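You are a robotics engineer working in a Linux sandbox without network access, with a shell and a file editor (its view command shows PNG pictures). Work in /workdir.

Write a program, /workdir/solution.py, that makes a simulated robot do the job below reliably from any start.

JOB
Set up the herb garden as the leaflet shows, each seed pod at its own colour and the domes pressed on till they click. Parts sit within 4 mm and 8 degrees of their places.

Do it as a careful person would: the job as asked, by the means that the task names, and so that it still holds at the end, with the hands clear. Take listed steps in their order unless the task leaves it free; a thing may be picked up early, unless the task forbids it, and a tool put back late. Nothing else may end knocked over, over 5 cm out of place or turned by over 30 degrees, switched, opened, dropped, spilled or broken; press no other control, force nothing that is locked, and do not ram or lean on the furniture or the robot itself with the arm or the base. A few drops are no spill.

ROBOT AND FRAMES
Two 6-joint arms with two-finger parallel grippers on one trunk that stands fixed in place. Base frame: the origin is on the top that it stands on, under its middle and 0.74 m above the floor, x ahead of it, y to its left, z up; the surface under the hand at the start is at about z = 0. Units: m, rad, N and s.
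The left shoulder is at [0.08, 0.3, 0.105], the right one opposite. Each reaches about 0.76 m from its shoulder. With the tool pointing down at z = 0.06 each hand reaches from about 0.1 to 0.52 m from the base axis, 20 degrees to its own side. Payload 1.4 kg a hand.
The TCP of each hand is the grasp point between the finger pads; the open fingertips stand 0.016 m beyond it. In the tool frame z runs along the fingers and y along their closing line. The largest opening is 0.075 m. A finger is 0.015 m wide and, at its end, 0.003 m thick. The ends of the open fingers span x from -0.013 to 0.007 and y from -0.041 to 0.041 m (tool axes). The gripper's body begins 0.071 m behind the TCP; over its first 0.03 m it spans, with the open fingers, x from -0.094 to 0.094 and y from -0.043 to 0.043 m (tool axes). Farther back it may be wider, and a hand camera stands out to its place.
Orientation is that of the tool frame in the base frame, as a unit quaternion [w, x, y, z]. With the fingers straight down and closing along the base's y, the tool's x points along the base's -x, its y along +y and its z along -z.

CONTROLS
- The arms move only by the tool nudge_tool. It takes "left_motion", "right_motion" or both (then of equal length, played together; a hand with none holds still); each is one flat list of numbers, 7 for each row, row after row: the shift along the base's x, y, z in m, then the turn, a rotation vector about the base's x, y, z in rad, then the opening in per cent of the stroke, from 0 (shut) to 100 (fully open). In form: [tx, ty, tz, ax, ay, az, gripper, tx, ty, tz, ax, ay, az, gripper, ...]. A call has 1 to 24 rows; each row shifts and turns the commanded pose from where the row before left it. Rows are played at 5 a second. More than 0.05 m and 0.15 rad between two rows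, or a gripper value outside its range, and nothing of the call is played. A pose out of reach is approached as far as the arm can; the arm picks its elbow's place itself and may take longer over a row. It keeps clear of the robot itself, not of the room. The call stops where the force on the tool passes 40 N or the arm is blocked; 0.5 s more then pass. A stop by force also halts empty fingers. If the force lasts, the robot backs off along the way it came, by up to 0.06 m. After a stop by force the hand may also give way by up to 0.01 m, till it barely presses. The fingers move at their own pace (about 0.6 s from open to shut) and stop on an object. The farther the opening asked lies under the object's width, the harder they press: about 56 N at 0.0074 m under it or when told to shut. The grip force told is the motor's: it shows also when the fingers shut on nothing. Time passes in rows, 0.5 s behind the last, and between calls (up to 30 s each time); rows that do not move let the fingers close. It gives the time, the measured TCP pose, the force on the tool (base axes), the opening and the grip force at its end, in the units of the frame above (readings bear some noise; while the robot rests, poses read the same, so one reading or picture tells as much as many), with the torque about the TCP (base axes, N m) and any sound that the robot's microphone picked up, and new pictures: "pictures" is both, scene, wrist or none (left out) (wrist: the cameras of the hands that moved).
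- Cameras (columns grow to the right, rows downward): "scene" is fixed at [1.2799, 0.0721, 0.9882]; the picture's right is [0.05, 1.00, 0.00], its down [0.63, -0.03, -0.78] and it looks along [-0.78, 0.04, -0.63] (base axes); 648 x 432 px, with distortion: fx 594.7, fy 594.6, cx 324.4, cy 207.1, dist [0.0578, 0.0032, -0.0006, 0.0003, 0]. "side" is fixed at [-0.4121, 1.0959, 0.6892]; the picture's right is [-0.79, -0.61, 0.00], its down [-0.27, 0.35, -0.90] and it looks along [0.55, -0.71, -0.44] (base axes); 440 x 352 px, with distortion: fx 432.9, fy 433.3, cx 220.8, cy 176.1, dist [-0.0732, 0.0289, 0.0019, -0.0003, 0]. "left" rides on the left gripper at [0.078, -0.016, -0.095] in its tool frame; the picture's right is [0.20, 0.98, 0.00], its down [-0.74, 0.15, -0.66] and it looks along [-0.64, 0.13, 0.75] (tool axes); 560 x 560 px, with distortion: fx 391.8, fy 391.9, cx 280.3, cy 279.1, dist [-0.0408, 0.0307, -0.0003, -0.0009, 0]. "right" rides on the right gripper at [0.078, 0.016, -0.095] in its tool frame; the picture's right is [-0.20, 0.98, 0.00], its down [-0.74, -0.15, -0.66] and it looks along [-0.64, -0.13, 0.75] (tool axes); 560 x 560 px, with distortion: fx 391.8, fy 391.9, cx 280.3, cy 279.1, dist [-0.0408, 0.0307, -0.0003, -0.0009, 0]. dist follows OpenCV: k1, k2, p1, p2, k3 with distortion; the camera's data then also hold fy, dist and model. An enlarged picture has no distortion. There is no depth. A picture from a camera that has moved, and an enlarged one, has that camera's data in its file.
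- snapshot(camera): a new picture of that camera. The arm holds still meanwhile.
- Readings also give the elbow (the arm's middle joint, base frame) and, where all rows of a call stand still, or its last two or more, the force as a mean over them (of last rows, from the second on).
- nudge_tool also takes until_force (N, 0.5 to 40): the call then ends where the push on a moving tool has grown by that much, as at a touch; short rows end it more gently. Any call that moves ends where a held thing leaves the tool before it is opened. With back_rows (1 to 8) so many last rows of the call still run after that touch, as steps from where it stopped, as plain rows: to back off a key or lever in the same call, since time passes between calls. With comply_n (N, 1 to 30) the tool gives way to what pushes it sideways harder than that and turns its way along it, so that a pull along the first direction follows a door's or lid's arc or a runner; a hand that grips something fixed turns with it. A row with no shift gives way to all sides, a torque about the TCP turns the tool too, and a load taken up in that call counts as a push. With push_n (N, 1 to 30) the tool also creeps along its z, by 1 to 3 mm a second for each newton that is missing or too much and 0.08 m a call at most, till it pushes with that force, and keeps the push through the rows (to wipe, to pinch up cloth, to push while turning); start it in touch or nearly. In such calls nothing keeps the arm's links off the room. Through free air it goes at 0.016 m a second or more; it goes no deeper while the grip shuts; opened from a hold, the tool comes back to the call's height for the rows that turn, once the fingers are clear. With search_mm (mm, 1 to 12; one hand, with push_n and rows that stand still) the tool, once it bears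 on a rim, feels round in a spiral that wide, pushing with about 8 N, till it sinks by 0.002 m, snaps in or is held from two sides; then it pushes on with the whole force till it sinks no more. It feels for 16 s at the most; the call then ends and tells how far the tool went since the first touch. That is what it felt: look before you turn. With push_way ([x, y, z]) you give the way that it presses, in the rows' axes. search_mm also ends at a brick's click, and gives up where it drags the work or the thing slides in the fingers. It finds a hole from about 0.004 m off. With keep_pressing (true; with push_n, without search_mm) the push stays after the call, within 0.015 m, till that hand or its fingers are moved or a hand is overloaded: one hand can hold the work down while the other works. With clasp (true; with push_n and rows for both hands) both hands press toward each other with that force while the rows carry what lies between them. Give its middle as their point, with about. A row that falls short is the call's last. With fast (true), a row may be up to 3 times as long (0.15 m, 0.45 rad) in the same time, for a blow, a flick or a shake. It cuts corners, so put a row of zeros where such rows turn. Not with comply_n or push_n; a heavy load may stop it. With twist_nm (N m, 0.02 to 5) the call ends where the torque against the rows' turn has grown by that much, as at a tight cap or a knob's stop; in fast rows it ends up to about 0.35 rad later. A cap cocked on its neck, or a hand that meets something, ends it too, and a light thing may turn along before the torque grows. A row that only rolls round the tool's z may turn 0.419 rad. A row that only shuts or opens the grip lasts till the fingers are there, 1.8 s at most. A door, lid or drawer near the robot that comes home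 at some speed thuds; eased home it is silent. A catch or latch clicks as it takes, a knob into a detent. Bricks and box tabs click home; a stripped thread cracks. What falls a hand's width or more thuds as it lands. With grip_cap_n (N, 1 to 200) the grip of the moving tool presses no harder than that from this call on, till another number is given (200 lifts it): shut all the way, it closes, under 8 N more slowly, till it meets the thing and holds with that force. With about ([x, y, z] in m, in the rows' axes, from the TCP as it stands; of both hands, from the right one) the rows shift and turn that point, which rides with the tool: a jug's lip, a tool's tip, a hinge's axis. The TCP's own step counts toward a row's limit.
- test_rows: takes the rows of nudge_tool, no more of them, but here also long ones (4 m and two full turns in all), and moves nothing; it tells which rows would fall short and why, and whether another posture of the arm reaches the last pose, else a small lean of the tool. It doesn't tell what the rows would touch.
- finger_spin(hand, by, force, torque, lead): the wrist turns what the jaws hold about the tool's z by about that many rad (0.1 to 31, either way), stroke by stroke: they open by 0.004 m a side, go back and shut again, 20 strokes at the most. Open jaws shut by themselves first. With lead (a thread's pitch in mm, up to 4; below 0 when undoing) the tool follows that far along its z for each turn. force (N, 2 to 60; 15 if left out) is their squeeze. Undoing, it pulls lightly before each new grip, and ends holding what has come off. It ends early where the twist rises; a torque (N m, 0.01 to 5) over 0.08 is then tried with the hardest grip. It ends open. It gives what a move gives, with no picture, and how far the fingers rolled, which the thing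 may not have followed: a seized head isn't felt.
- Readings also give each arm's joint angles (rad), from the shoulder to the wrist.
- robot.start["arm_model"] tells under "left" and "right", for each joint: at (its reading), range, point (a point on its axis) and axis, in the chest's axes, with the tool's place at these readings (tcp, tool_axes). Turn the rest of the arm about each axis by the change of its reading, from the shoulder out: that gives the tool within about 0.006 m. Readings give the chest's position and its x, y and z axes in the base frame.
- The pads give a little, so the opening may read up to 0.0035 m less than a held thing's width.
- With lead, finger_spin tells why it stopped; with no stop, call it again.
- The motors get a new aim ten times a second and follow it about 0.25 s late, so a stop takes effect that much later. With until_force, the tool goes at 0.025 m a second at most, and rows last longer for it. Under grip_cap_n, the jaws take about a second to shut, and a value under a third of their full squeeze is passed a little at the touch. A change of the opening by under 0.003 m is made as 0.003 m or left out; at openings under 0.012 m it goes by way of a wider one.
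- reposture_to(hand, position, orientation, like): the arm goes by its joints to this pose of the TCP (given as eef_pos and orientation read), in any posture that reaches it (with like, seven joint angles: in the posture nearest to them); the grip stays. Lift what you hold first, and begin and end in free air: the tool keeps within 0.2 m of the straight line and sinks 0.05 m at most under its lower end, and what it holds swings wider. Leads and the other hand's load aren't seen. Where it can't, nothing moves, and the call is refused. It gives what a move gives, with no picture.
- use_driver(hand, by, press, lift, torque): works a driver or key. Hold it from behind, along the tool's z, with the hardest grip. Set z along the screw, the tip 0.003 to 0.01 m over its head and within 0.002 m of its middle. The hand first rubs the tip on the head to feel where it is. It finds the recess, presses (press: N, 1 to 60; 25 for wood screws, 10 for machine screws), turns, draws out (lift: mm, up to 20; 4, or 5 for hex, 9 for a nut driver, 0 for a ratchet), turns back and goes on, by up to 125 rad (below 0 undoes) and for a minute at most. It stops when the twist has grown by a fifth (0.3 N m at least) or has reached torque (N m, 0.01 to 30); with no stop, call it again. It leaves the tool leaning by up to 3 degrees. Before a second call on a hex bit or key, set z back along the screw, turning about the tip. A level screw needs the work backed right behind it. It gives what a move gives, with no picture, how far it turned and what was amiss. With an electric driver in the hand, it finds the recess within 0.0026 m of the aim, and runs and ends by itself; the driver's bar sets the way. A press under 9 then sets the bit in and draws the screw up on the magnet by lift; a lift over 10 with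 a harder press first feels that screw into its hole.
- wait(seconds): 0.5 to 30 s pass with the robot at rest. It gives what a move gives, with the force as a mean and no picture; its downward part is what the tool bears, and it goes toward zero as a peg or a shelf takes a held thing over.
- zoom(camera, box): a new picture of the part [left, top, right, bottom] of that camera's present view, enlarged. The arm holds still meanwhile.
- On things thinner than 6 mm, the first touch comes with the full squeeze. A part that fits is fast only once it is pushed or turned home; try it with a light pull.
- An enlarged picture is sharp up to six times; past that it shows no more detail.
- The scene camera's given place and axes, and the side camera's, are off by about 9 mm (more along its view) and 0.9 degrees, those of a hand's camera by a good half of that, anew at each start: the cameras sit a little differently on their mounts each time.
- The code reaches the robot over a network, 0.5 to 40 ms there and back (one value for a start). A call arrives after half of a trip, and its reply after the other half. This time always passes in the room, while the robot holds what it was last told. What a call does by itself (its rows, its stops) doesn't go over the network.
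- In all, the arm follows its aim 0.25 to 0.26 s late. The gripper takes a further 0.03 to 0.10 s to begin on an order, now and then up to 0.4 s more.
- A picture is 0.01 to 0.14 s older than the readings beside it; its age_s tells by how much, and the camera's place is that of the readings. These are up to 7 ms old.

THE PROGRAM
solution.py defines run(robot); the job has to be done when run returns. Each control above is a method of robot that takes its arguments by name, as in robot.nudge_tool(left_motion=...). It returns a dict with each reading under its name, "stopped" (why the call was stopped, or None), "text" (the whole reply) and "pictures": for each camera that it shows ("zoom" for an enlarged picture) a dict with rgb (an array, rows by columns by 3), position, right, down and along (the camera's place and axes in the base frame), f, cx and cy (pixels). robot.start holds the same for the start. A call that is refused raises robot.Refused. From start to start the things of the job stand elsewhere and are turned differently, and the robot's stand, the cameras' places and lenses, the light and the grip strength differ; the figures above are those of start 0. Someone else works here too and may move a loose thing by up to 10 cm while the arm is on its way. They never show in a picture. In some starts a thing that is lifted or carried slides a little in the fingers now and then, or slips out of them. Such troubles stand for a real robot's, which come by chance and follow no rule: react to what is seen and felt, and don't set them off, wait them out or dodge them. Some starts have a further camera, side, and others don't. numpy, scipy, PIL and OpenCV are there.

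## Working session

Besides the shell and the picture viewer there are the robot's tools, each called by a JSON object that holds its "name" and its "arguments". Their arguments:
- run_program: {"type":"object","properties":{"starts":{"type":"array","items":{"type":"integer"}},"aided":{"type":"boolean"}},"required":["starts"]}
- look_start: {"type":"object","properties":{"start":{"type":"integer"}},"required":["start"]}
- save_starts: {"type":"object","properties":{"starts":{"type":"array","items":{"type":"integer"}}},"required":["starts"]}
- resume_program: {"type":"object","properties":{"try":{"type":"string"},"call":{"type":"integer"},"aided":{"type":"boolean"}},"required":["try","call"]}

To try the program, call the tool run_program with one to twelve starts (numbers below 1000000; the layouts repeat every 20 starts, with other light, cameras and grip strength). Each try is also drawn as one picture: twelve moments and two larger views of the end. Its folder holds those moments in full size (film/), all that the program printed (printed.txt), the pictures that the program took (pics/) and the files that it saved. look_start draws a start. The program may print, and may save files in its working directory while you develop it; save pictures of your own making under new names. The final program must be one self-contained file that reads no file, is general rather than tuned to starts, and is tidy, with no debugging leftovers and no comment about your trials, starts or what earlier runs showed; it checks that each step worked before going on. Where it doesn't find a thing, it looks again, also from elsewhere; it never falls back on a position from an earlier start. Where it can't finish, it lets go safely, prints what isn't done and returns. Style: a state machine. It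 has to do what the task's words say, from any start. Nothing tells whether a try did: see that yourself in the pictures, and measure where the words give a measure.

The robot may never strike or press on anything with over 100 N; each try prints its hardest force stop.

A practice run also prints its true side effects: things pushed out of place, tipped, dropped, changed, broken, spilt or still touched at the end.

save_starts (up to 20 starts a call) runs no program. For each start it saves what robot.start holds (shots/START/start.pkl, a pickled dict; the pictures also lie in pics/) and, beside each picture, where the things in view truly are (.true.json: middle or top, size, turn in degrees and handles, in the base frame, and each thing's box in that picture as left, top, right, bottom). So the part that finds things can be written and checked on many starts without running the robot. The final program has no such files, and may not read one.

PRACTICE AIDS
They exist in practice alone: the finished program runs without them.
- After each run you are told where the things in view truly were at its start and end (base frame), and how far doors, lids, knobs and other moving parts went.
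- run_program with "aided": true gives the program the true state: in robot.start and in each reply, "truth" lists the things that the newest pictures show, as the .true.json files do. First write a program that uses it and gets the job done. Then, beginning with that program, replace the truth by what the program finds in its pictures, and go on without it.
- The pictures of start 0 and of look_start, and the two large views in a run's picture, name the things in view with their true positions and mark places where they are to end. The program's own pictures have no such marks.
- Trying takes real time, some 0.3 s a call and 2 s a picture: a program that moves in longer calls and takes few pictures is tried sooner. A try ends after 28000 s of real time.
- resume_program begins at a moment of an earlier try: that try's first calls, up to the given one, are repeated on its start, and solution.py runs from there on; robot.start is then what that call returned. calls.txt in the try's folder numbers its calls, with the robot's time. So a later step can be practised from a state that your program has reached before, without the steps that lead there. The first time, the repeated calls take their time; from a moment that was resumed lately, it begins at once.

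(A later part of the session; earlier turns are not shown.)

```bash
cd /workdir && cat src/b_shapes.py && cat dev/x6.py
```

```text
# ----------------------------------------------------------------------------------------------
# Shapes, in millimetres: x runs from front to back, y along the garden, z up from the underside.

POD_COLOURS = ("green", "purple", "yellow", "pink")
POT_HOLES = [(-16, y) for y in (96, 32, -32, -96)]
GAUGE_HOLE, CRADLE, SOCKET = (31, -85), (28.5, 64.2), (71.6, 0)
LABEL_X = -46.6
TRAY_DEPTH = 12 * MM


class Shape:
    """The edges that pictures show of a thing, spots of known colour, and convex solids."""

    def __init__(self, clear=False):
        self.clear = clear
        self.edges = np.zeros((0, 15))    # centre, tangent, both faces' normals, rounding, two weights
        self.flanks = np.zeros((0, 8))    # axis x, y, radius, z, normal r, z, side, weight
        self.spots = np.zeros((0, 6))     # point, normal
        self.colours = []
        self.solids = []                  # each a list of planes

    def edge(self, points, tangents, a, b, rounding, weight, crease):
        """weight counts where the edge is an outline, crease times as much where both faces show."""
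        count = len(points)
        tangents, a, b = (np.broadcast_to(v, (count, 3)) for v in (tangents, a, b))
        centres = points - rounding * (a + b) / (1 + a[0] @ b[0])
        extras = np.tile([rounding * MM, weight, weight * crease], (count, 1))
        self.edges = np.vstack([self.edges, np.hstack([centres * MM, tangents, a, b, extras])])

    def line(self, p, q, count, a=Z, b=None, rounding=0.0, weight=1.0, crease=1.0):
        p, q = np.array(p, float), np.array(q, float)
        points = p + (q - p) * (np.arange(count)[:, None] + 0.5) / count
        self.edge(points, unit(q - p), unit(a), unit(a if b is None else b), rounding, weight, crease)

    def frame(self, corners, counts, normal=Z, weight=1.0):
        for p, q, count in zip(corners, corners[1:] + corners[:1], counts * 2):
            self.line(p, q, count, normal, weight=weight)

    def rectangle(self, at, half, z, counts, weight=1.0):
        signs = ((1, 1), (-1, 1), (-1, -1), (1, -1))
        self.frame([(at[0] + i * half[0], at[1] + j * half[1], z) for i, j in signs], counts, Z, weight)

    def ring(self, radius, z, count, at=(0, 0), a=(0, 1), b=None, weight=1.0, crease=1.0):
        """a and b are the faces' normals as (outward, upward)."""
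        angles = np.arange(count) * 2 * np.pi / count
        out = np.column_stack([np.cos(angles), np.sin(angles), np.zeros(count)])
        a, b = (out * n[0] + Z * n[1] for n in (unit(a), unit(a if b is None else b)))
        self.edge(out * radius + [*at, z], np.cross(Z, out), a, b, 0.0, weight, crease)

    def spot(self, colour, points, normal=Z):
        points = np.array(points, float)
        self.spots = np.vstack([self.spots, np.hstack([points * MM, np.broadcast_to(normal, points.shape)])])
        self.colours += [colour] * len(points)

    def band(self, colour, radius, z, at=(0, 0), on_top=False):
        out = np.array([rot(Z, k * np.pi / 3) @ X for k in range(6)])
        self.spot(colour, out * radius + [*at, z], Z if on_top else out)

    def solid(self, points):
        planes = ConvexHull(np.array(points, float) * MM).equations
        self.solids.append(np.unique(planes.round(7), axis=0))

    def block(self, low, high):
        self.solid(list(itertools.product(*zip(low, high))))

    def cone(self, r0, z0, r1, z1, at=(0, 0)):
        self.solid([rot(Z, k * np.pi / 6) @ X * r + [*at, z] for k in range(12) for r, z in ((r0, z0), (r1, z1))])

    def box(self, low, high, counts, rounding=0.0, corner=None, crease=0.5, foot=True, hollow=False):
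        """A box with its edges; corner is the rounding of the upright ones."""
        ends, corner = np.array([low, high], float), rounding if corner is None else corner
        if not hollow:
            self.block(*(ends + 0.3 * np.array([[1], [-1]]) * [max(rounding, corner), max(rounding, corner), rounding]))
        for i, u, v in itertools.product(range(3), (0, 1), (0, 1)):
            j, k = (i + 1) % 3, (i + 2) % 3
            p, inset = np.zeros(3), rounding if i == 2 else corner
            p[i], p[j], p[k] = ends[0, i] + inset, ends[u, j], ends[v, k]
            q = p.copy()
            q[i] = ends[1, i] - inset
            if counts[i] and (i == 2 or foot or p[2] > low[2]):
                self.line(p, q, counts[i], np.eye(3)[j] * (2 * u - 1), np.eye(3)[k] * (2 * v - 1),
                          corner if i == 2 else rounding, crease=crease)

    def lathe(self, profile, count, at=(0, 0)):
        """A round thing from rows of radius, height and the weight of the ring there."""
        profile = np.array(profile, float)
        steps = np.diff(profile[:, :2], axis=0)
        normals = unit(steps[:, ::-1] * [1, -1])
        for (r, z, weight), a, b in zip(profile[1:-1], normals, normals[1:]):
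            if weight:
                self.ring(r, z, count, at, a, b, weight)
        for start, step, normal in zip(profile, steps, normals):
            samples = round(np.linalg.norm(step) / 5) if normal[0] > 0.2 else 0
            for k, side in itertools.product(range(samples), (1, -1)):
                place = np.r_[at, start[:2] + step * (k + 0.5) / samples] * MM
                self.flanks = np.vstack([self.flanks, [*place, *normal, side, 1.0]])

    def outline(self, eye):
        """Points, tangents and weights of the edges as seen from an eye, or from each of many."""
        eye = eye[..., None, :]
        centre, tangent, a, b = (self.edges[:, k:k + 3] for k in (0, 3, 6, 9))
        sight, between = unit(eye - centre), unit(a + b)
        sees_a, sees_b = (sight * a).sum(-1) > 0.03, (sight * b).sum(-1) > 0.03
        grazing = unit(np.cross(tangent, sight))
        grazing *= np.sign((grazing * between).sum(-1, keepdims=True))
        points = centre + self.edges[:, 12:13] * np.where((sees_a & sees_b)[..., None], between, grazing)
        weights = np.where(sees_a & sees_b, self.edges[:, 14], (sees_a | sees_b) * self.edges[:, 13])
        x, y, r, z, out, up, side, weight = self.flanks.T
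        dx, dy = eye[..., 0] - x, eye[..., 1] - y
        cosine = (r - up * (eye[..., 2] - z) / out) / np.maximum(np.hypot(dx, dy), 1e-9)
        angle = np.arctan2(dy, dx) + side * np.arccos(np.clip(cosine, -1, 1))
        c, s, zero = np.cos(angle), np.sin(angle), 0 * angle
        return (np.concatenate([points, np.stack([x + r * c, y + r * s, z + zero], -1)], -2),
                np.concatenate([tangent + 0 * points, np.stack([-up * c, -up * s, out + zero], -1)], -2),
                np.concatenate([weights, weight * (np.abs(cosine) < 1)], -1))

    def facing(self, eye):
        return (unit(eye[..., None, :] - self.spots[:, :3]) * self.spots[:, 3:]).sum(-1) > 0.3

    def thinned(self, count):
        """The same shape with about so many of its edge points."""
        every = max(1, round((len(self.edges) + len(self.flanks)) / count))
        result = copy.copy(self)
        result.edges, result.flanks = self.edges[::every], self.flanks[::1 if every < 3 else 3]
        return result

    def points(self):
        return self.outline(X + Y)[0]

    def extent(self):
        """The middle of the shape and the radius that holds it."""
        points = self.points()
        middle = (points.min(0) + points.max(0)) / 2
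        return middle, np.linalg.norm(points - middle, axis=1).max()


def tank_shape():
    s = Shape()
    w, length, rim = 57.5, 133.2, 76
    s.box((-w, -length, 0), (w, length, rim), (14, 30, 8), corner=7, crease=0, hollow=True)
    for g in (1, -1):
        s.block((g * w, -length + 3, 0), (g * (w - 3), length - 3, rim))
        s.block((-w + 3, g * length, 0), (w - 3, g * (length - 3), rim))
        s.line((g * (w - 2.9), 8 - length, rim), (g * (w - 2.9), length - 8, rim), 20, Z, -g * X, crease=0)
        s.line((8 - w, g * (length - 2.9), rim), (w - 8, g * (length - 2.9), rim), 10, Z, -g * Y, crease=0)
        s.spot("white", [(g * w, y, z) for y in (-110, 110) for z in (20, 58)], g * X)
        s.spot("white", [(x, g * length, z) for x in (-35, 35) for z in (20, 58)], g * Y)
        s.spot("white", [(g * (w - 3), y, 60) for y in (-110, 110)], -g * X)
        s.spot("not white", [(g * (w + 22), y, 0) for y in (-110, -60, 60, 110)], unit(g * X + 0.4 * Z))
        s.spot("not white", [(x, g * (length + 22), 0) for x in (-35, 35)], unit(g * Y + 0.4 * Z))
    low, high = (SOCKET[0] - 14.1, -20.2, 0), (SOCKET[0] + 14.1, 20.2, 105)
    s.box(low, high, (6, 8, 14), 1, 3, crease=0.2)
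    s.rectangle(SOCKET, (8.7, 13.7), 105, (5, 7))
    s.spot("white", [(high[0], 0, z) for z in (30, 60, 90)], X)
    s.spot("white", [(low[0], y, 92) for y in (-10, 10)], -X)
    s.frame([(-w, 54.8, 27.5), (-w, -54.8, 27.5), (-w, -54.8, 50.9), (-w, 54.8, 50.9)], (14, 4), -X)
    s.spot("black", [(-w, y, 44) for y in (-48, -17, 17, 48)], -X)
    s.rectangle(CRADLE, (19, 25), 15, (6, 8), 0.4)
    return s


def deck_shape():
    s = Shape()
    s.box((-53, -128.5, 0), (53, 128.5, 5), (12, 26, 0), corner=2)
    for x, y in POT_HOLES:
        s.ring(17.7, 5, 20, (x, y))
        s.rectangle((LABEL_X, y), (4.8, 18.2), 5, (2, 6))
        s.spot("label", [(LABEL_X, y + d, 5) for d in (-10, 0, 10)])
        s.spot("slate", [(44, y, 5), (10, y + 16, 5)])
    s.ring(8.1, 5, 12, GAUGE_HOLE)
    s.box((18.1, -21.6, 5), (27.9, 21.6, 28), (1, 6, 4), 2, crease=0.3, foot=False)
    return s


def lamp_shape():
    s = Shape()
    s.box((-13.1, -18.2, 0), (13.1, 18.2, 34), (6, 8, 6), 0.5, 3, crease=0.3)
    s.box((-64, -14.2, 0), (-13, 14.2, 16.5), (10, 0, 0), 2.7, crease=0.2)
    s.box((-111.9, -118, 0), (-63.6, 118, 18.2), (8, 32, 2), 4.5, 3, crease=0)
    for side, k in itertools.product((1, -1), range(8)):
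        s.rectangle((-87.65, 1 + side * (32.1 + 8 * k)), (12.65, 1), 18.2, (2, 1), 0.5)
    s.spot("white", [(x, y, 18.2) for x in (-105, -70) for y in (-108, -65, -20, 20, 65, 108)])
    s.spot("white", [(-55, 0, 16.5), (-40, 0, 16.5), (-25, 0, 16.5), (0, 10, 34), (0, -10, 34)])
    s.spot("not white", [(x, y, 0) for x in (-140, -38) for y in (-100, -50, 50, 100)])
    return s


def pump_shape():
    s = Shape()
    s.box((-15, -20, 0), (15, 20, 27.5), (7, 9, 6), 1)
    s.lathe([(0, 27.5, 0), (5.9, 27.5, 1), (5.9, 54, 1), (0, 54, 0)], 12)
    s.cone(5.9, 27.5, 5.9, 54)
    s.band("blue", 5.9, 44)
    s.band("blue", 2.5, 54, on_top=True)
    s.spot("black", [(x, y, 27.5) for x in (-10, 10) for y in (-15, 15)])
    for g in (1, -1):
        s.spot("black", [(g * 15, y, 6) for y in (-14, 14)], g * X)
        s.spot("black", [(x, g * 20, 12) for x in (-9, 9)], g * Y)
    return s


def gauge_shape():
    s = Shape()
    s.lathe([(0, 0, 0), (7.8, 0, 1), (7.8, 50.2, 0), (12.4, 50.2, 1), (12.4, 65.9, 0), (10.2, 69, 1), (0, 69, 0)], 20)
    s.cone(7.8, 0, 7.8, 50.2)
    s.cone(12.4, 50.2, 12.4, 67)
    s.band("blue", 12.4, 58)
    s.band("blue", 7, 69, on_top=True)
    return s


def pot_shape():
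    s = Shape()
    s.lathe([(0, 0, 0), (11.7, 0, 1), (17.2, 42.5, 0), (23.8, 42.5, 1), (23.8, 44, 0.5), (21, 44, 0.4),
             (21, 57.1, 0.6), (20.1, 58, 0), (15, 58, 0.5), (12.9, 56, 0.7), (12.9, 50, 0)], 28)
    s.cone(11.7, 0, 17.2, 42.5)
    s.cone(23.8, 42.2, 23.8, 44)
    s.cone(21, 44, 21, 56)
    s.band("black", 18, 58, on_top=True)
    s.band("black", 21, 51)
    return s


def pod_shape(colour):
    s = Shape()
    s.lathe([(0, 0, 0), (8.5, 0, 1), (12.6, 45.5, 1), (12.6, 64, 1), (0, 64, 0)], 22)
    s.ring(4.5, 64, 10)
    s.cone(8.5, 0, 12.6, 45.5)
    s.cone(12.6, 45.5, 12.6, 64)
    s.band(colour, 12.6, 57)
    s.band(colour, 8.5, 64, on_top=True)
    return s


def dome_shape():
    s = Shape(clear=True)
    s.lathe([(0, 0, 0), (24, 0, 1), (24, 26.9, 0), (20.8, 37, 0), (12.3, 41, 0), (0, 42, 0)], 32)
    s.ring(20.9, 1.6, 32, a=(0, 1), b=(-1, 0))
    s.cone(24, 0, 24, 27)
    s.cone(24, 27, 17, 41)
    return s


def post_shape():
    s = Shape()
    s.box((-7, -12, 0), (7, 12, 145), (6, 10, 14), 1, crease=0.8)
    return s


def gripper_shape(width):
    """The fingers as their own camera sees them, and the solids of the hand, in tool axes."""
    s = Shape()
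    for g in (1, -1):
        def at(x, y, z):
            return np.array([x, g * (width / MM / 2 + y), z])
        tip, tip_out, knee = at(5.95, 0, 16.9), at(5.95, 3.25, 16.9), at(-7.4, 0, 14.3)
        far, near, bend, root = at(-72, 3.3, -60), at(7.2, 2.3, -40), at(6.85, 7.5, -11.4), at(7, 22.9, -48.9)
        s.line(knee, far, 24, -g * Y, (-0.8, 0, 0.6))
        s.line(tip, near, 16, -g * Y, (1, 0, 0.1), crease=0.3)
        s.line(tip_out, bend, 10, (1, 0, 0.1))
        s.line(bend, root, 20, (1, 0, 0.1))
        s.line(tip, tip_out, 3, (1, 0, 0.1), weight=2)
        s.line(tip + (knee - tip) * 0.4, knee, 5, -g * Y, (-0.6, 0, 0.8))
        s.solid([tip, tip_out, knee, knee + g * 3 * Y, bend, at(7, 0, -11), at(-30, 1, -11), at(-30, 7.5, -11)])
        s.solid([bend, at(7, 0, -11), at(-30, 1, -11), at(-30, 7.5, -11), far, root, at(7, 2, -60), at(-72, 30, -60)])
    s.block((-90, -width / MM / 2 - 40, -90), (14, width / MM / 2 + 40, -50))
    s.block((-85, -40, -260), (-5, 40, -90))
    return s


@dataclass
class Grip:
    point: tuple                                  # of the part: between the pads, level with the fingertips
    width: float
    azimuths: tuple = tuple(range(0, 360, 15))    # in the part's frame, toward which the fingers may tilt


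@dataclass
class Kind:
    """What there is to know about a kind of part, in millimetres, degrees and newtons."""
    shape: Shape
    convincing: float         # the share of its outline that a good fit bears out, at the least
    grips: tuple = ()
    squeeze: float = 0.0
    depth: float = 0.0        # how far it sinks into its seat
    hover: float = 0.0        # how high over its seat it arrives
    push: float = 0.0
    top: tuple = ()           # where a fingertip may press it home
    snug: float = 0.0         # from this height over its seat only the fingertip takes it home
    tumbles: tuple = ()       # rotation vectors of the attitudes in which it may lie after a fall
    headings: float = 0.0     # the turn after which it looks the same again; 0 for a round thing
    reversible: bool = False
    hides_seat: bool = False  # from the camera of the hand that holds it
    clicks: bool = False
    count: int = 1
    large: bool = False
    flat: bool = False        # whether it waits on a flat top rather than in a hole

    def turnable(self, turn):
        """Whether it fits its seat just as well when turned by this much."""
        return not self.headings or turn == 0 or (self.reversible and abs(np.sin(turn)) < 0.01)

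    def doubt(self, held, on_table):
        """How far it may have slid or been shifted and still be followed."""
        if self.large:
            return spread((5, 5, 3 if held else 1), (0.3, 0.3, 3) if on_table else 3)
        return spread((4, 4, 4 if held else 1.5), (5, 5, 5 if self.headings else 0.1))

    def rests(self):
        """Its poses when it has tumbled, with its middle over the origin of a level top."""
        turned = [exp(np.r_[0, 0, 0, tumble] * DEG) @ pose(-self.shape.extent()[0]) for tumble in self.tumbles]
        return [raised(turn, -apply(turn, self.shape.points())[:, 2].min()) for turn in turned]


KINDS = {
    **{colour + " pod": Kind(pod_shape(colour), 0.55, (Grip((0, 0, 56), 25.2),), squeeze=7, depth=48, hover=65, push=4,
                             top=(0, 0, 64), tumbles=((0, 85, 0),)) for colour in POD_COLOURS},
    "gauge": Kind(gauge_shape(), 0.5, (Grip((0, 0, 55), 24.8),), squeeze=10, depth=50.2, hover=68, push=6,
                  top=(0, 0, 69), tumbles=((0, 85, 0),)),
    "pump": Kind(pump_shape(), 0.5, (Grip((0, 0, 36), 11.8),), squeeze=20, depth=8.5, hover=85, push=8,
                 top=(0, 0, 54), tumbles=((0, 90, 0), (90, 0, 0)), headings=np.pi, flat=True),
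    "pot": Kind(pot_shape(), 0.42, (Grip((0, 0, 48.5), 42),), squeeze=7, depth=42.5, hover=60, push=4,
                top=(-18, 0, 58), tumbles=((0, 74, 0), (0, 180, 0)), count=4),
    "tank": Kind(tank_shape(), 0.5, headings=2 * np.pi, large=True, flat=True),
    "deck": Kind(deck_shape(), 0.5, (Grip((23, 0, 9.5), 9.8, (90, 270)),), squeeze=40, depth=9, hover=48, push=8,
                 top=(5, 0, 5), headings=2 * np.pi, large=True, flat=True),
    "lamp": Kind(lamp_shape(), 0.5, (Grip((-45, 0, 3.5), 28.8, (0, 180)),), squeeze=40, depth=29, hover=48, push=6,
                 top=(0, 0, 34), snug=14, headings=2 * np.pi, hides_seat=True, large=True, flat=True),
    "dome": Kind(dome_shape(), 0.7, (Grip((0, 0, 9), 48),), squeeze=10, depth=12, hover=40, push=5,
                 top=(0, 0, 42), tumbles=((0, 180, 0), (0, 90, 0)), snug=11, clicks=True, count=4, flat=True),
    "post": Kind(post_shape(), 0.5, tuple(Grip((0, 0, height), width, azimuths) for height in (58, 77)
                                          for width, azimuths in ((24, (0, 180)), (14, (90, 270)))),
                 squeeze=25, depth=40, hover=58, push=10, top=(0, 0, 145), tumbles=((0, 90, 0), (90, 0, 0)),
                 headings=np.pi, reversible=True),
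}


def extra(job):
    s = job.steps
    job.steps = [s[0], s[2], s[4], s[6], s[12], s[14]]
    state = State.SURVEY; res = []
    for dome, grip in ((s[12], 10), (s[14], 22)):
        KINDS['dome'].squeeze = grip
        while not (state is State.INSERT and job.step is dome):
            P(state.name, job.rig.robot.n); state = job.advance(state)
            if state is State.DONE: break
        if state is State.DONE: break
        arm, rig, part = job.arm, job.rig, job.part
        def at(offset, h, axis=X, tilt=0): return job.target() @ pose(offset * MM + h * MM * Z, rot(axis, tilt * DEG)) @ inverse(part.frame.link.value)
        def ways():
            t = inverse(job.target()) @ arm.hand.pose(); u = unit(t[:3, 1] * [1, 1, 0]); return u, np.cross(Z, u)
        def hook(e, u):
            v = np.cross(Z, u); keys = [(0, 17, 0), (3, 18, 8), (3, 15, 8), (3, 11, 8), (-1, 9.5, 8), (-4, 8.5, 6), (-4, 7, 2), (-2, 5.5, 0), (0, 4, 0)]
            keys = np.array(keys, float); ks = [np.array([np.interp(x, range(len(keys)), keys[:, j]) for j in range(3)]) for x in np.linspace(.3, len(keys) - 1, 23)]
            rig.follow(arm, [arm.joints_for(at(e + u * k[0], k[1], v, k[2])) for k in ks])
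        def spiral(e):
            us = np.linspace(0, 1, 46)
            rig.follow(arm, [arm.joints_for(at(e * (1 - u) + rot(Z, 8 * np.pi * u) @ X * np.interp(u, (0, .15, .4, .9, 1), (0, 2, 4.5, 3, 0)), np.interp(u, (0, .15, .9, 1), (15, 10, 8, 6)))) for u in us])
        def seek(e):
            rig.lower(arm, at(e, 11)); rig.play(arm, [arm.command] * 6, push_n=5, push_way=[0., 0., -1.], search_mm=4); arm.command = arm.joints; P('TEXT', rig.reply['text'][:400])
        S = dict(plain=lambda e: rig.lower(arm, at(e, 6)), hookY=lambda e: hook(e, ways()[0]), hookX=lambda e: hook(e, ways()[1]), spiral=spiral, seek=seek)
        for k in range(15):
            name = list(S)[k % len(S)]; c = rig.clicks; l0 = part.frame.link.value
            e = rot(Z, RANDOM.uniform(0, 7)) @ X * 1.2
            rig.settle(arm, at(e, 17), -Z, part.frame.link.value[:3, 3], .7 * MM)
            S[name](e); f1 = arm.force.round()
            if name != 'seek': rig.lower(arm, job.seating(3 * MM))
            h = job.sunk() * 1e3; d = log(inverse(l0) @ part.frame.link.value) * U6
            res.append((name, grip, round(h))); P('TRIAL', name, grip, '%.1f' % h, f1, arm.force.round(), 'slide', d.round(1), 'click' * (rig.clicks > c))
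            if rig.clicks > c: dome.clicked = True; break
            rig.ease(arm)
            off = log(inverse(job.grasping(0)) @ arm.hand.pose())
            if h < 4.5 and (np.linalg.norm(off[:3]) > 4.5 * MM or np.linalg.norm(off[3:]) > 5 * DEG):
                arm.held = None; part.frame.hang_on(job.base.frame); job.unsettle(part, 1, 1.5)
                rig.open_to(arm, job.plan.grip.width * MM + PLAY); job.look(True)
                job.servo(lambda: job.grasping(0), job.grasping(0)[:3, 2], PAD, 2 * MM)
                job.grasp()
            rig.withdraw(arm, raised(arm.hand.pose(), 24 * MM - job.height()))
            job.unsettle(part, 1, 1.5); fit = job.look(True)
            if fit.lacks(job.base): P('POT GONE'); break
        state = State.RELEASE if dome.clicked else State.ALIGN
    for name in S: print(name, *[[h for n, g, h in res if n == name and g == gg] for gg in (10, 22)])
    if state is not State.DONE and arm.held:
        rig.open_to(arm, 0, 200); P('HARD', rig.reply['text'][:300])
    while state is not State.DONE:
        P(state.name, job.rig.robot.n); state = job.advance(state)
    return True
```

```bash
cd /workdir && cat src/e_arm.py src/f_plan.py
```

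```text
# ----------------------------------------------------------------------------------------------
# The arms.

HAND_TRANSIENT = spread(0.7, 0.22)
FRICTION_LAG = np.array([0.3, 0.9, 0.5, 0.4, 0.42, 0.42]) * DEG
SOFTNESS = 1.1 * MM    # by which the command lies below the tool for each newton that it pushes with
FULL_WIDTH = 75 * MM
WIND_UP = 10 * MM


class Trouble(Exception):
    """Something has not gone as planned."""


class Slipped(Trouble):
    """The held part has left the fingers."""


class Blocked(Trouble):
    """The arm was stopped, or cannot get where it should go."""


class Unseen(Trouble):
    """A thing is not where it was."""


def camera_pose(picture):
    u, _, v = np.linalg.svd(np.column_stack([picture["right"], picture["down"], picture["along"]]))
    return pose(picture["position"], u @ v)


def camera_mount(side):
    return camera_pose({"position": (0.078, -0.016 * side, -0.095), "right": (0.2016 * side, 0.9795, 0),
                        "down": (-0.7393, 0.1522 * side, -0.6559), "along": (-0.6425, 0.1322 * side, 0.7548)})


class Arm:
    """An arm's frames in the filter, and its motion in joint readings."""

    def __init__(self, name, belief, reply):
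        self.name, self.side, self.belief = name, SIDES[name], belief

        def link(parent, value, sigma):
            return Frame(belief, parent, belief.add(value, sigma))

        self.foot = link(None, foot(self.side), spread((6, 6, 4), 0.7))
        offsets = belief.add(np.zeros(6), np.array([1, 1.5, 1.5, 2.5, 2.5, 2.5]) * DEG)
        self.chain = JointFrame(belief, self.foot, offsets, self.side, np.zeros(6))
        self.flange = link(self.chain, np.eye(4), spread(1.5, 0.5))
        self.hand = link(self.flange, np.eye(4), HAND_TRANSIENT)
        self.camera = link(self.hand, camera_mount(self.side), spread((3.2, 3.2, 5.5), 0.25))
        self.balance = np.ones(3)
        self.chain.joints = np.delete(reply[name + "_joint angles"], 2)
        self.read(reply)
        self.opening, self.held, self.least_width = FULL_WIDTH, None, 0.0
        self.command, self.way = self.joints, np.zeros(6)

    @property
    def joints(self):
        return self.chain.joints

    def read(self, reply):
        """Takes the readings over; the tool's position refines the coarsely rounded joint angles."""
        q = np.delete(reply[self.name + "_joint angles"], 2)
        slopes = tool_slopes(self.side, q)
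        miss = reply[self.name + "_eef_pos"] - (foot(self.side) @ forward(self.side, q)[0])[:3, 3]
        q = q + slopes.T @ np.linalg.solve(slopes @ slopes.T + 0.1 * np.eye(3), miss)
        moved = np.abs(q - self.joints).max()
        if moved > 0.15 * DEG:
            keep = 0.9 * np.exp(-moved / (25 * DEG))
            self.hand.link.value = exp(keep * log(self.hand.link.value))
            self.belief.loosen(self.hand.link, HAND_TRANSIENT * np.sqrt(1 - keep ** 2), keep)
        self.chain.joints = q
        self.width, self.force = reply[self.name + "_width"], np.array(reply[self.name + "_wrist_force"])

    def tool_at(self, q):
        """Where the tool truly is at these readings."""
        return self.foot.pose() @ forward(self.side, q + self.chain.link.value)[0] @ self.tool_error()

    def tool_error(self):
        return self.flange.link.value @ self.hand.link.value

    def joints_for(self, tool):
        """The readings at which the tool truly is at this pose, or None."""
        q = backward(self.side, inverse(self.foot.pose()) @ tool @ inverse(self.tool_error()))
        return None if q is None else q - self.chain.link.value

    def placed_shapes(self, q, whole=True):
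        """The solids of the hand at these readings and, if the whole arm is wanted, of its links and camera."""
        hand = self.tool_at(q)
        placed = [(hand, gripper_shape(self.width))]
        if whole:
            links, corners = Shape(), np.vstack([np.eye(3), -np.eye(3)])
            points = forward(self.side, q + self.chain.link.value)[1][:5] / MM
            for start, end in zip(points, points[1:]):
                links.solid(np.vstack([start + 62 * corners, end + 62 * corners]))
            rod = apply(inverse(self.foot.pose()) @ hand, np.array([(86, -18 * self.side, -104), (0, 0, -140)]) * MM) / MM
            links.solid(np.vstack([rod[0] + 25 * corners, rod[1] + 10 * corners]))
            placed.append((self.foot.pose(), links))
        return placed

    def balls(self, q, opening):
        """Centres and radii of balls that cover the hand and forearm at these readings, and the hand's gap to the upper arm."""
        centres, radii = hand_balls(self.side, round(opening, 3))
        centres = apply(self.tool_at(q), centres)
        shoulder, elbow, wrist = apply(self.foot.pose(), forward(self.side, q + self.chain.link.value)[1][1:4])
        along = np.clip((centres - shoulder) @ (elbow - shoulder) / UPPER_ARM ** 2, -0.4, 1)
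        gap = (np.linalg.norm(centres - shoulder - along[:, None] * (elbow - shoulder), axis=1) - radii).min() - 44 * MM
        links = [wrist + (elbow - wrist) * share for share in (0, 0.3, 0.6)]
        return np.vstack([centres, links]), np.r_[radii, [45 * MM] * 3], gap


@functools.lru_cache(maxsize=None)
def hand_balls(side, opening):
    half = opening / MM / 2
    finger = [(4, 1.7, 14.7, 2.2), (-5.5, 1.7, 12.5, 2.2), *((x, 2.7, 3, 3) for x in (4, -5, -14)),
              *((x, 4, -11, 4.5) for x in (3, -7, -16, -25)), *((x, 7, -27, 8) for x in (-1, -18, -35)),
              *((x, 11, -45, 12) for x in (-5, -27, -50))]
    balls = [(x, g * (half + y), z, r) for x, y, z, r in finger for g in (1, -1)]
    balls += [(x, g * (half + 20), -72, 22) for x in (-70, -38, -6) for g in (-1, -0.33, 0.33, 1)]
    balls += [(-44, 0, -120, 42), (-44, 0, -175, 45), (86, -18 * side, -104, 21), (45, -10 * side, -122, 14)]
    balls = np.array(balls) * MM
    return balls[:, :3], balls[:, 3]


class Rig:
    """The robot's controls: moves that allow for the joints' friction, and pictures."""

    def __init__(self, robot, belief):
        self.robot, self.belief = robot, belief
        self.arms = [Arm(name, belief, robot.start) for name in SIDES]
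        self.reply, self.clicks = robot.start, 0

    def other(self, arm):
        return self.arms[1 - self.arms.index(arm)]

    def call(self, control, **arguments):
        try:
            reply = getattr(self.robot, control)(**arguments)
        except self.robot.Refused as refusal:
            for arm in self.arms:
                arm.command = arm.joints
            raise Blocked from refusal
        self.clicks += any(sound in str(reply.get("heard")) for sound in ("snap", "click"))
        return reply

    def send(self, arm, commands, **options):
        """Sends joint commands as the rows of one call. Returns whether they were all played."""
        rows, before = [], forward(arm.side, arm.command)[0]
        for arm.command in commands:
            after = forward(arm.side, arm.command)[0]
            rows += [*(after - before)[:3, 3], *rotvec(after[:3, :3] @ before[:3, :3].T), 100 * arm.opening / FULL_WIDTH]
            before = after
        self.reply = self.call("nudge_tool", **{arm.name + "_motion": [float(v) for v in rows]}, **options)
        for each in self.arms:
            each.read(self.reply)
        if self.reply["stopped"]:
            arm.command, arm.way = arm.joints, np.zeros(6)
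        return not self.reply["stopped"]

    def play(self, arm, commands, **options):
        """Plays any number of joint commands and minds the held part. Returns False where an expected touch ends them."""
        commands = [q for a, b in zip([arm.command, *commands], commands) for q in joint_path(arm.side, a, b, 0.045, 0.135)]
        played = all(self.send(arm, commands[k:k + 24], **options) for k in range(0, len(commands), 24))
        if arm.held and not played:
            self.send(arm, [arm.command] * 4)
        if arm.held and arm.width < arm.least_width:
            raise Slipped
        if not played and not {"until_force", "push_n"} & set(options):
            raise Blocked
        return played

    def follow(self, arm, path, **options):
        """Leads the joint readings along a path; each command lies ahead by the friction's lag.

        Rows are relative, so in free air the next ones also make up for what is left of the way."""
        commands, before, run = [], arm.joints, np.zeros(6)
        for q in path:
            way = np.where(np.abs(q - before) > 0.02 * DEG, np.sign(q - before), arm.way)
            run = np.where(way == arm.way, run, 0) + np.abs(q - before)
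            arm.way, before = way, q
            commands.append(q + way * FRICTION_LAG)
        played = self.play(arm, commands + commands[-1:], **options)
        if "until_force" not in options:
            left = path[-1] - arm.joints
            arm.command = arm.command - left + np.clip(left, -DEG, DEG) * np.where(run > 0.3 * DEG, 0.2, 0.6)
        return played

    def sweep(self, arm, *stops):
        """Moves by the joints through some waypoints, easing in and out."""
        path = [arm.joints]
        for stop in stops:
            path += joint_path(arm.side, path[-1], stop, 0.0044, 0.015)
        count = len(path) // 5 + 2
        shares = (1 - np.cos(np.pi * np.arange(1, count + 1) / count)) / 2
        self.follow(arm, [path[round(share * (len(path) - 1))] for share in shares])

    def glide(self, arm, tool, step=8 * MM, **options):
        """Moves the tool along a straight line, as far as the arm reaches."""
        start = arm.hand.pose()
        travel, turn = (tool - start)[:3, 3], rotvec(tool[:3, :3] @ start[:3, :3].T)
        count = int(max(np.linalg.norm(travel) / step, np.linalg.norm(turn) / 0.06)) + 1
        path = [arm.joints_for(pose(start[:3, 3] + travel * k / count, rot(unit(turn), np.linalg.norm(turn) * k / count) @ start[:3, :3]))
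                for k in range(1, count + 1)]
        path = list(itertools.takewhile(lambda q: margin(q) > 0.015, path))
        if path:
            self.follow(arm, path, **options)

    def settle(self, arm, tool, onward, point, tolerance):
        """Brings a point that rides with the tool to its goal, with the joints wound up for going onward."""
        goal, ahead = (arm.joints_for(pose(onward * length) @ tool) for length in (0, WIND_UP))
        if min(margin(goal), margin(ahead)) < 0:
            raise Blocked
        back = goal - np.where(ahead > goal, 1, -1) * np.maximum(np.abs(ahead - goal), 0.45 * DEG)
        back = np.clip(back, JOINTS_LOW + 0.01, JOINTS_HIGH - 0.01)
        for _ in range(4):
            self.follow(arm, joint_path(arm.side, arm.joints, back, 0.008, 0.05) + [back, (back + goal) / 2, goal, goal])
            miss = apply(arm.hand.pose(), point) - apply(tool, point)
            if np.linalg.norm(np.cross(miss, onward)) < tolerance and abs(miss @ onward) < 2 * MM:
                break
            if np.linalg.norm(miss) > 4 * MM and np.linalg.norm(arm.force) > 16:
                raise Blocked

    def withdraw(self, arm, tool):
        """Glides to a pose, and once more if the arm falls short of it."""
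        for _ in range(2):
            if np.linalg.norm((tool - arm.hand.pose())[:3, 3]) > 5 * MM:
                self.glide(arm, tool)

    def lower(self, arm, tool):
        """Glides down to a pose or until something bears the tool; a stop that friction alone has made doesn't count."""
        for _ in range(3):
            self.glide(arm, tool, step=4 * MM, until_force=12)
            if not self.reply["stopped"] or arm.force[2] > 7:
                break

    def press(self, arm, force):
        """Pushes down with a force, which stays until it is eased."""
        self.play(arm, [arm.command] * 12, push_n=force, push_way=[0.0, 0.0, -1.0])
        arm.command = arm.joints
        self.belief.loosen(arm.hand.link, HAND_TRANSIENT)

    def ease(self, arm):
        """Takes the downward push off the soft joints."""
        for _ in range(3):
            sunk = backward(arm.side, raised(forward(arm.side, arm.joints)[0], -SOFTNESS * arm.force[2]))
            if arm.force[2] < 4 or sunk is None:
                break
            arm.command = sunk
            self.play(arm, [(sunk + arm.joints) / 2, arm.joints, arm.joints])
        arm.command, arm.way = arm.joints, np.zeros(6)

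    def open_to(self, arm, opening, force=None):
        """Moves the fingers. That shakes the joints free of their friction, so the commands first give up their lead."""
        if arm.way.any():
            arm.way = np.zeros(6)
            self.play(arm, [arm.joints])
        arm.opening = float(np.clip(opening, 0, FULL_WIDTH))
        options = {"grip_cap_n": force} if force else {}
        self.play(arm, [arm.command] * (5 if force else 2), **options)

    def view(self, arm, keep=False):
        """A new picture from a hand's camera. A kept view stays valid after the arm moves."""
        picture, camera = self.call("snapshot", camera=arm.name)["pictures"][arm.name], arm.camera
        if keep:
            chain = JointFrame(self.belief, arm.foot, arm.chain.link, arm.side, arm.joints)
            hand = Frame(self.belief, Frame(self.belief, chain, arm.flange.link), self.belief.add(np.eye(4), HAND_TRANSIENT))
            camera = Frame(self.belief, hand, arm.camera.link)
        solids = Solids([placed for each in self.arms for placed in each.placed_shapes(each.joints, each is not arm)])
        return View(picture, camera, arm.balance, solids)


def joint_path(side, start, goal, step, turn):
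    """Even steps of the joints, none of which shifts or turns the tool by much more than is given."""
    tools = [forward(side, start + (goal - start) * k / 6)[0] for k in range(7)]
    size = max(max(np.linalg.norm((b - a)[:3, 3]) / step, np.linalg.norm(rotvec(b[:3, :3] @ a[:3, :3].T)) / turn)
               for a, b in zip(tools, tools[1:]))
    count = int(6 * size) + 1
    return [start + (goal - start) * k / count for k in range(1, count + 1)]


# ----------------------------------------------------------------------------------------------
# Where the arms may go.

PAD = np.array([-1.5, 0, 12]) * MM    # the middle of the pads, in tool axes
FINGERTIP = np.array([5.95, 0, 16.9]) * MM
STANDOFF = 40 * MM
LIFT = 22 * MM
PLAY = 14 * MM       # by which the fingers open wider than a part


class Room:
    """The space that is free for one arm: clear of the things, the table, the other arm and what may stand around."""

    def __init__(self, arm, things, other_shapes, bounds, floor):
        self.arm, self.bounds, self.floor = arm, bounds, floor
        self.solids = Solids([(thing.frame.pose(), thing.shape) for thing in things])
        self.other = Solids(other_shapes)
        self.load = np.zeros((0, 3))
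        if arm.held:
            self.load = apply(inverse(arm.hand.pose()) @ arm.held.frame.pose(), arm.held.shape.points())

    def clearance(self, q, opening, loaded=False):
        centres, radii, own_gap = self.arm.balls(q, opening)
        if loaded:
            centres = np.vstack([centres, apply(self.arm.tool_at(q), self.load)])
            radii = np.r_[radii, np.zeros(len(self.load))]
        # The leaflet leans behind the parts, other things may lie beside them, and a mast stands between the arms.
        (x, y, z), (low, high) = centres.T, self.bounds
        behind = high[0] + 0.05 + 0.35 * z - x
        beside = np.maximum(np.minimum(y - low[1], high[1] - y) + 0.11, z - 0.1)
        gaps = [self.solids.distance(centres), self.other.distance(centres) - 15 * MM, z - self.floor, behind, beside, np.hypot(x, y) - 0.06]
        return min((np.min(gaps, axis=0) - radii).min(), 2 * own_gap)

    def climb(self, q, height):
        """Waypoints that lift the tool to a height: straight up while the arm reaches, then tilting and drawing in."""
        tool, path, effort = self.arm.tool_at(q), [q], 0
        out = unit((tool - self.arm.foot.pose())[:3, 3] * [1, 1, 0])
        lifts = list(np.arange(height - tool[2, 3], 0, -20 * MM))
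        while lifts and effort < 30:
            place = tool[:3, 3] + Z * lifts[-1] - out * effort * 3 * MM
            lifted = self.arm.joints_for(pose(place, rot(np.cross(out, Z), effort * 1.5 * DEG) @ tool[:3, :3]))
            if margin(lifted) > 0.05:
                path.append(lifted)
                lifts.pop()
            else:
                effort += 1
        return path

    def route(self, goal):
        """The legs of a way up, across and down to a goal, at the height that is clearest for its length."""
        arm, options = self.arm, []
        opening = max(arm.opening, arm.width)
        for height in (0, 0.12, 0.15, 0.175, 0.2, 0.23, 0.26, 0.3, 0.34):
            up, down = self.climb(arm.joints, height), self.climb(goal, height)[::-1]
            stops = up + down
            gaps = np.array([self.clearance(q, opening, True) for a, b in zip(stops, stops[1:])
                             for q in joint_path(arm.side, a, b, 0.012, 0.07)])
            cost = (np.maximum(1 - gaps / (30 * MM), 0) ** 3 + 0.003).sum()
            options.append((cost, height, [leg for leg in (up[1:], down[:1], down[1:]) if leg]))
        return min(options)[2]

    def lookout(self, point, distance, roll, slant=0.0):
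        """Joints from which the hand's camera has a point in the free half of its picture, or None."""
        arm, options = self.arm, []
        toward = point - arm.foot.pose()[:3, 3]
        grid = itertools.product((-20, 0, 20), range(0, 51, 5), range(-90, 91, 30), (0.7, 0.85, 1, 1.2, 1.4, 1.7))
        for turn, tilt, spin, scale in grid:
            rotation = pointing(np.arctan2(toward[1], toward[0]) + turn * DEG, tilt * DEG) @ rot(Z, spin * DEG)
            tool = pose(rotation=rotation)
            tool[:3, 3] = point - apply(tool @ arm.camera.link.value, unit((0, -0.33, 1)) * distance * scale)
            q = arm.joints_for(tool)
            if margin(q) > 0.08 and np.linalg.norm((tool - arm.foot.pose())[:2, 3]) > 0.14:
                cost = abs(turn) / 80 + abs(tilt - slant / DEG) / 25 + abs(spin - roll / DEG) / 60 + 2 * abs(np.log(scale))
                options.append((cost, len(options), q))
        return next((q for *_, q in sorted(options) if self.clearance(q, FULL_WIDTH, True) > 20 * MM), None)

    def effort(self, tool, opening, rise):
        """How awkward it is to work at a pose, to back off from it and to rise from it; inf where it can't be done."""
        joints = [self.arm.joints_for(place) for place in (tool, raised(tool, rise), backed(tool, STANDOFF))]
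        slack = min(margin(q) for q in joints)
        if slack < 0.06:
            return np.inf
        gap = min(self.clearance(q, opening) for q in joints)
        if gap < 1 * MM:
            return np.inf
        return 0.06 / min(slack, 0.4) + 6 * MM / min(gap, 12 * MM) + 0.25 * abs(joints[0][5]) + 0.5 * abs(joints[0][4] - np.pi / 2)


def backed(tool, distance):
    return tool @ pose(-distance * Z)


def parking(arm):
    out = 35 * DEG * arm.side
    return backward(arm.side, pose(rot(Z, out) @ (0.24, 0, 0.25), pointing(out, 25 * DEG)))


def parked(arm):
    return np.abs(arm.joints - parking(arm)).max() < 5 * DEG


@dataclass
class Plan:
    cost: float
    arm: Arm
    grip: Grip
    tool: np.ndarray    # the tool in the part's frame
    goal: np.ndarray    # where the part is to go
    hover: float


def plan_transfer(rooms, spec, start, goal, hover, steepest, whim=0.0):
    """The easiest way for one of the arms to take a part at its start and bring it to its goal, or None.

    whim blurs the costs, so that a second attempt need not repeat the first."""
    best, itself = None, Solids([(np.eye(4), spec.shape)])
    for tilt, grip, room in itertools.product(np.arange(0, steepest + DEG, 5 * DEG), spec.grips, rooms):
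        base, opening = tilt / (20 * DEG), grip.width * MM + PLAY
        if best and best.cost < base + 1.5:
            break
        middle = np.array(grip.point) * MM + Z * ((FINGERTIP - PAD) @ (np.sin(tilt), 0, np.cos(tilt)))
        tools = [pose(middle, pointing(azimuth * DEG, tilt)) @ pose(-PAD) for azimuth in grip.azimuths]
        centres, radii = hand_balls(room.arm.side, opening)
        takes = [room.effort(start @ tool, opening, LIFT) if (itself.distance(apply(tool, centres)) > radii).all() else np.inf
                 for tool in tools]
        if min(takes) == np.inf:
            continue
        puts = [room.effort(goal @ tool, opening, hover) for tool in tools]
        takes, puts = (costs + whim * RANDOM.random(len(tools)) for costs in (takes, puts))
        for i, j in itertools.product(range(len(tools)), repeat=2):
            turn = (grip.azimuths[j] - grip.azimuths[i]) * DEG
            cost = base + takes[i] + puts[j]
            if cost < (best.cost if best else np.inf) and spec.turnable(turn):
                best = Plan(cost, room.arm, grip, tools[i], goal @ pose(rotation=rot(Z, turn)), hover)
    return best


def plan_press(rooms, point):
    """The arm and the tool's rotation, as upright as may be, for pressing a point with the shut fingertips."""
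    options = []
    for room, tilt, azimuth in itertools.product(rooms, np.arange(-10, 61, 5) * DEG, np.arange(-90, 91, 15) * DEG):
        rotation = pointing(azimuth, tilt)
        cost = room.effort(pose(point + 10 * MM * Z, rotation) @ pose(-FINGERTIP), 0.0, 15 * MM)
        options.append((cost + abs(tilt + 5 * DEG) / (10 * DEG), len(options), room.arm, rotation))
    return min(options)[2:]


def plan_staging(rooms, spec, start, goal, spots, steepest):
    """The first leg of a way by one of some flat spots, where the part is set down turned and taken anew, or None."""
    best, middle = None, apply(start, np.array(spec.grips[0].point) * MM)
    lowest = apply(start, spec.shape.points())[:, 2].min()
    for spot, turn in itertools.product(spots, np.arange(-180, 180, 30) * DEG):
        stage = pose(spot) @ pose(rotation=rot(Z, turn)) @ pose(-np.r_[middle[:2], lowest]) @ start
        if rooms[0].solids.distance(apply(stage, spec.shape.points())).min() < 8 * MM:
            continue
        second = plan_transfer(rooms, spec, stage, goal, spec.hover * MM, steepest)
        first = second and plan_transfer(rooms, spec, start, stage, LIFT, steepest)
        cost = first.cost + second.cost + abs(turn) * (1 if spec.large else 0.2) if first else np.inf
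        if cost < (best[0] if best else np.inf):
            best = cost, first
```

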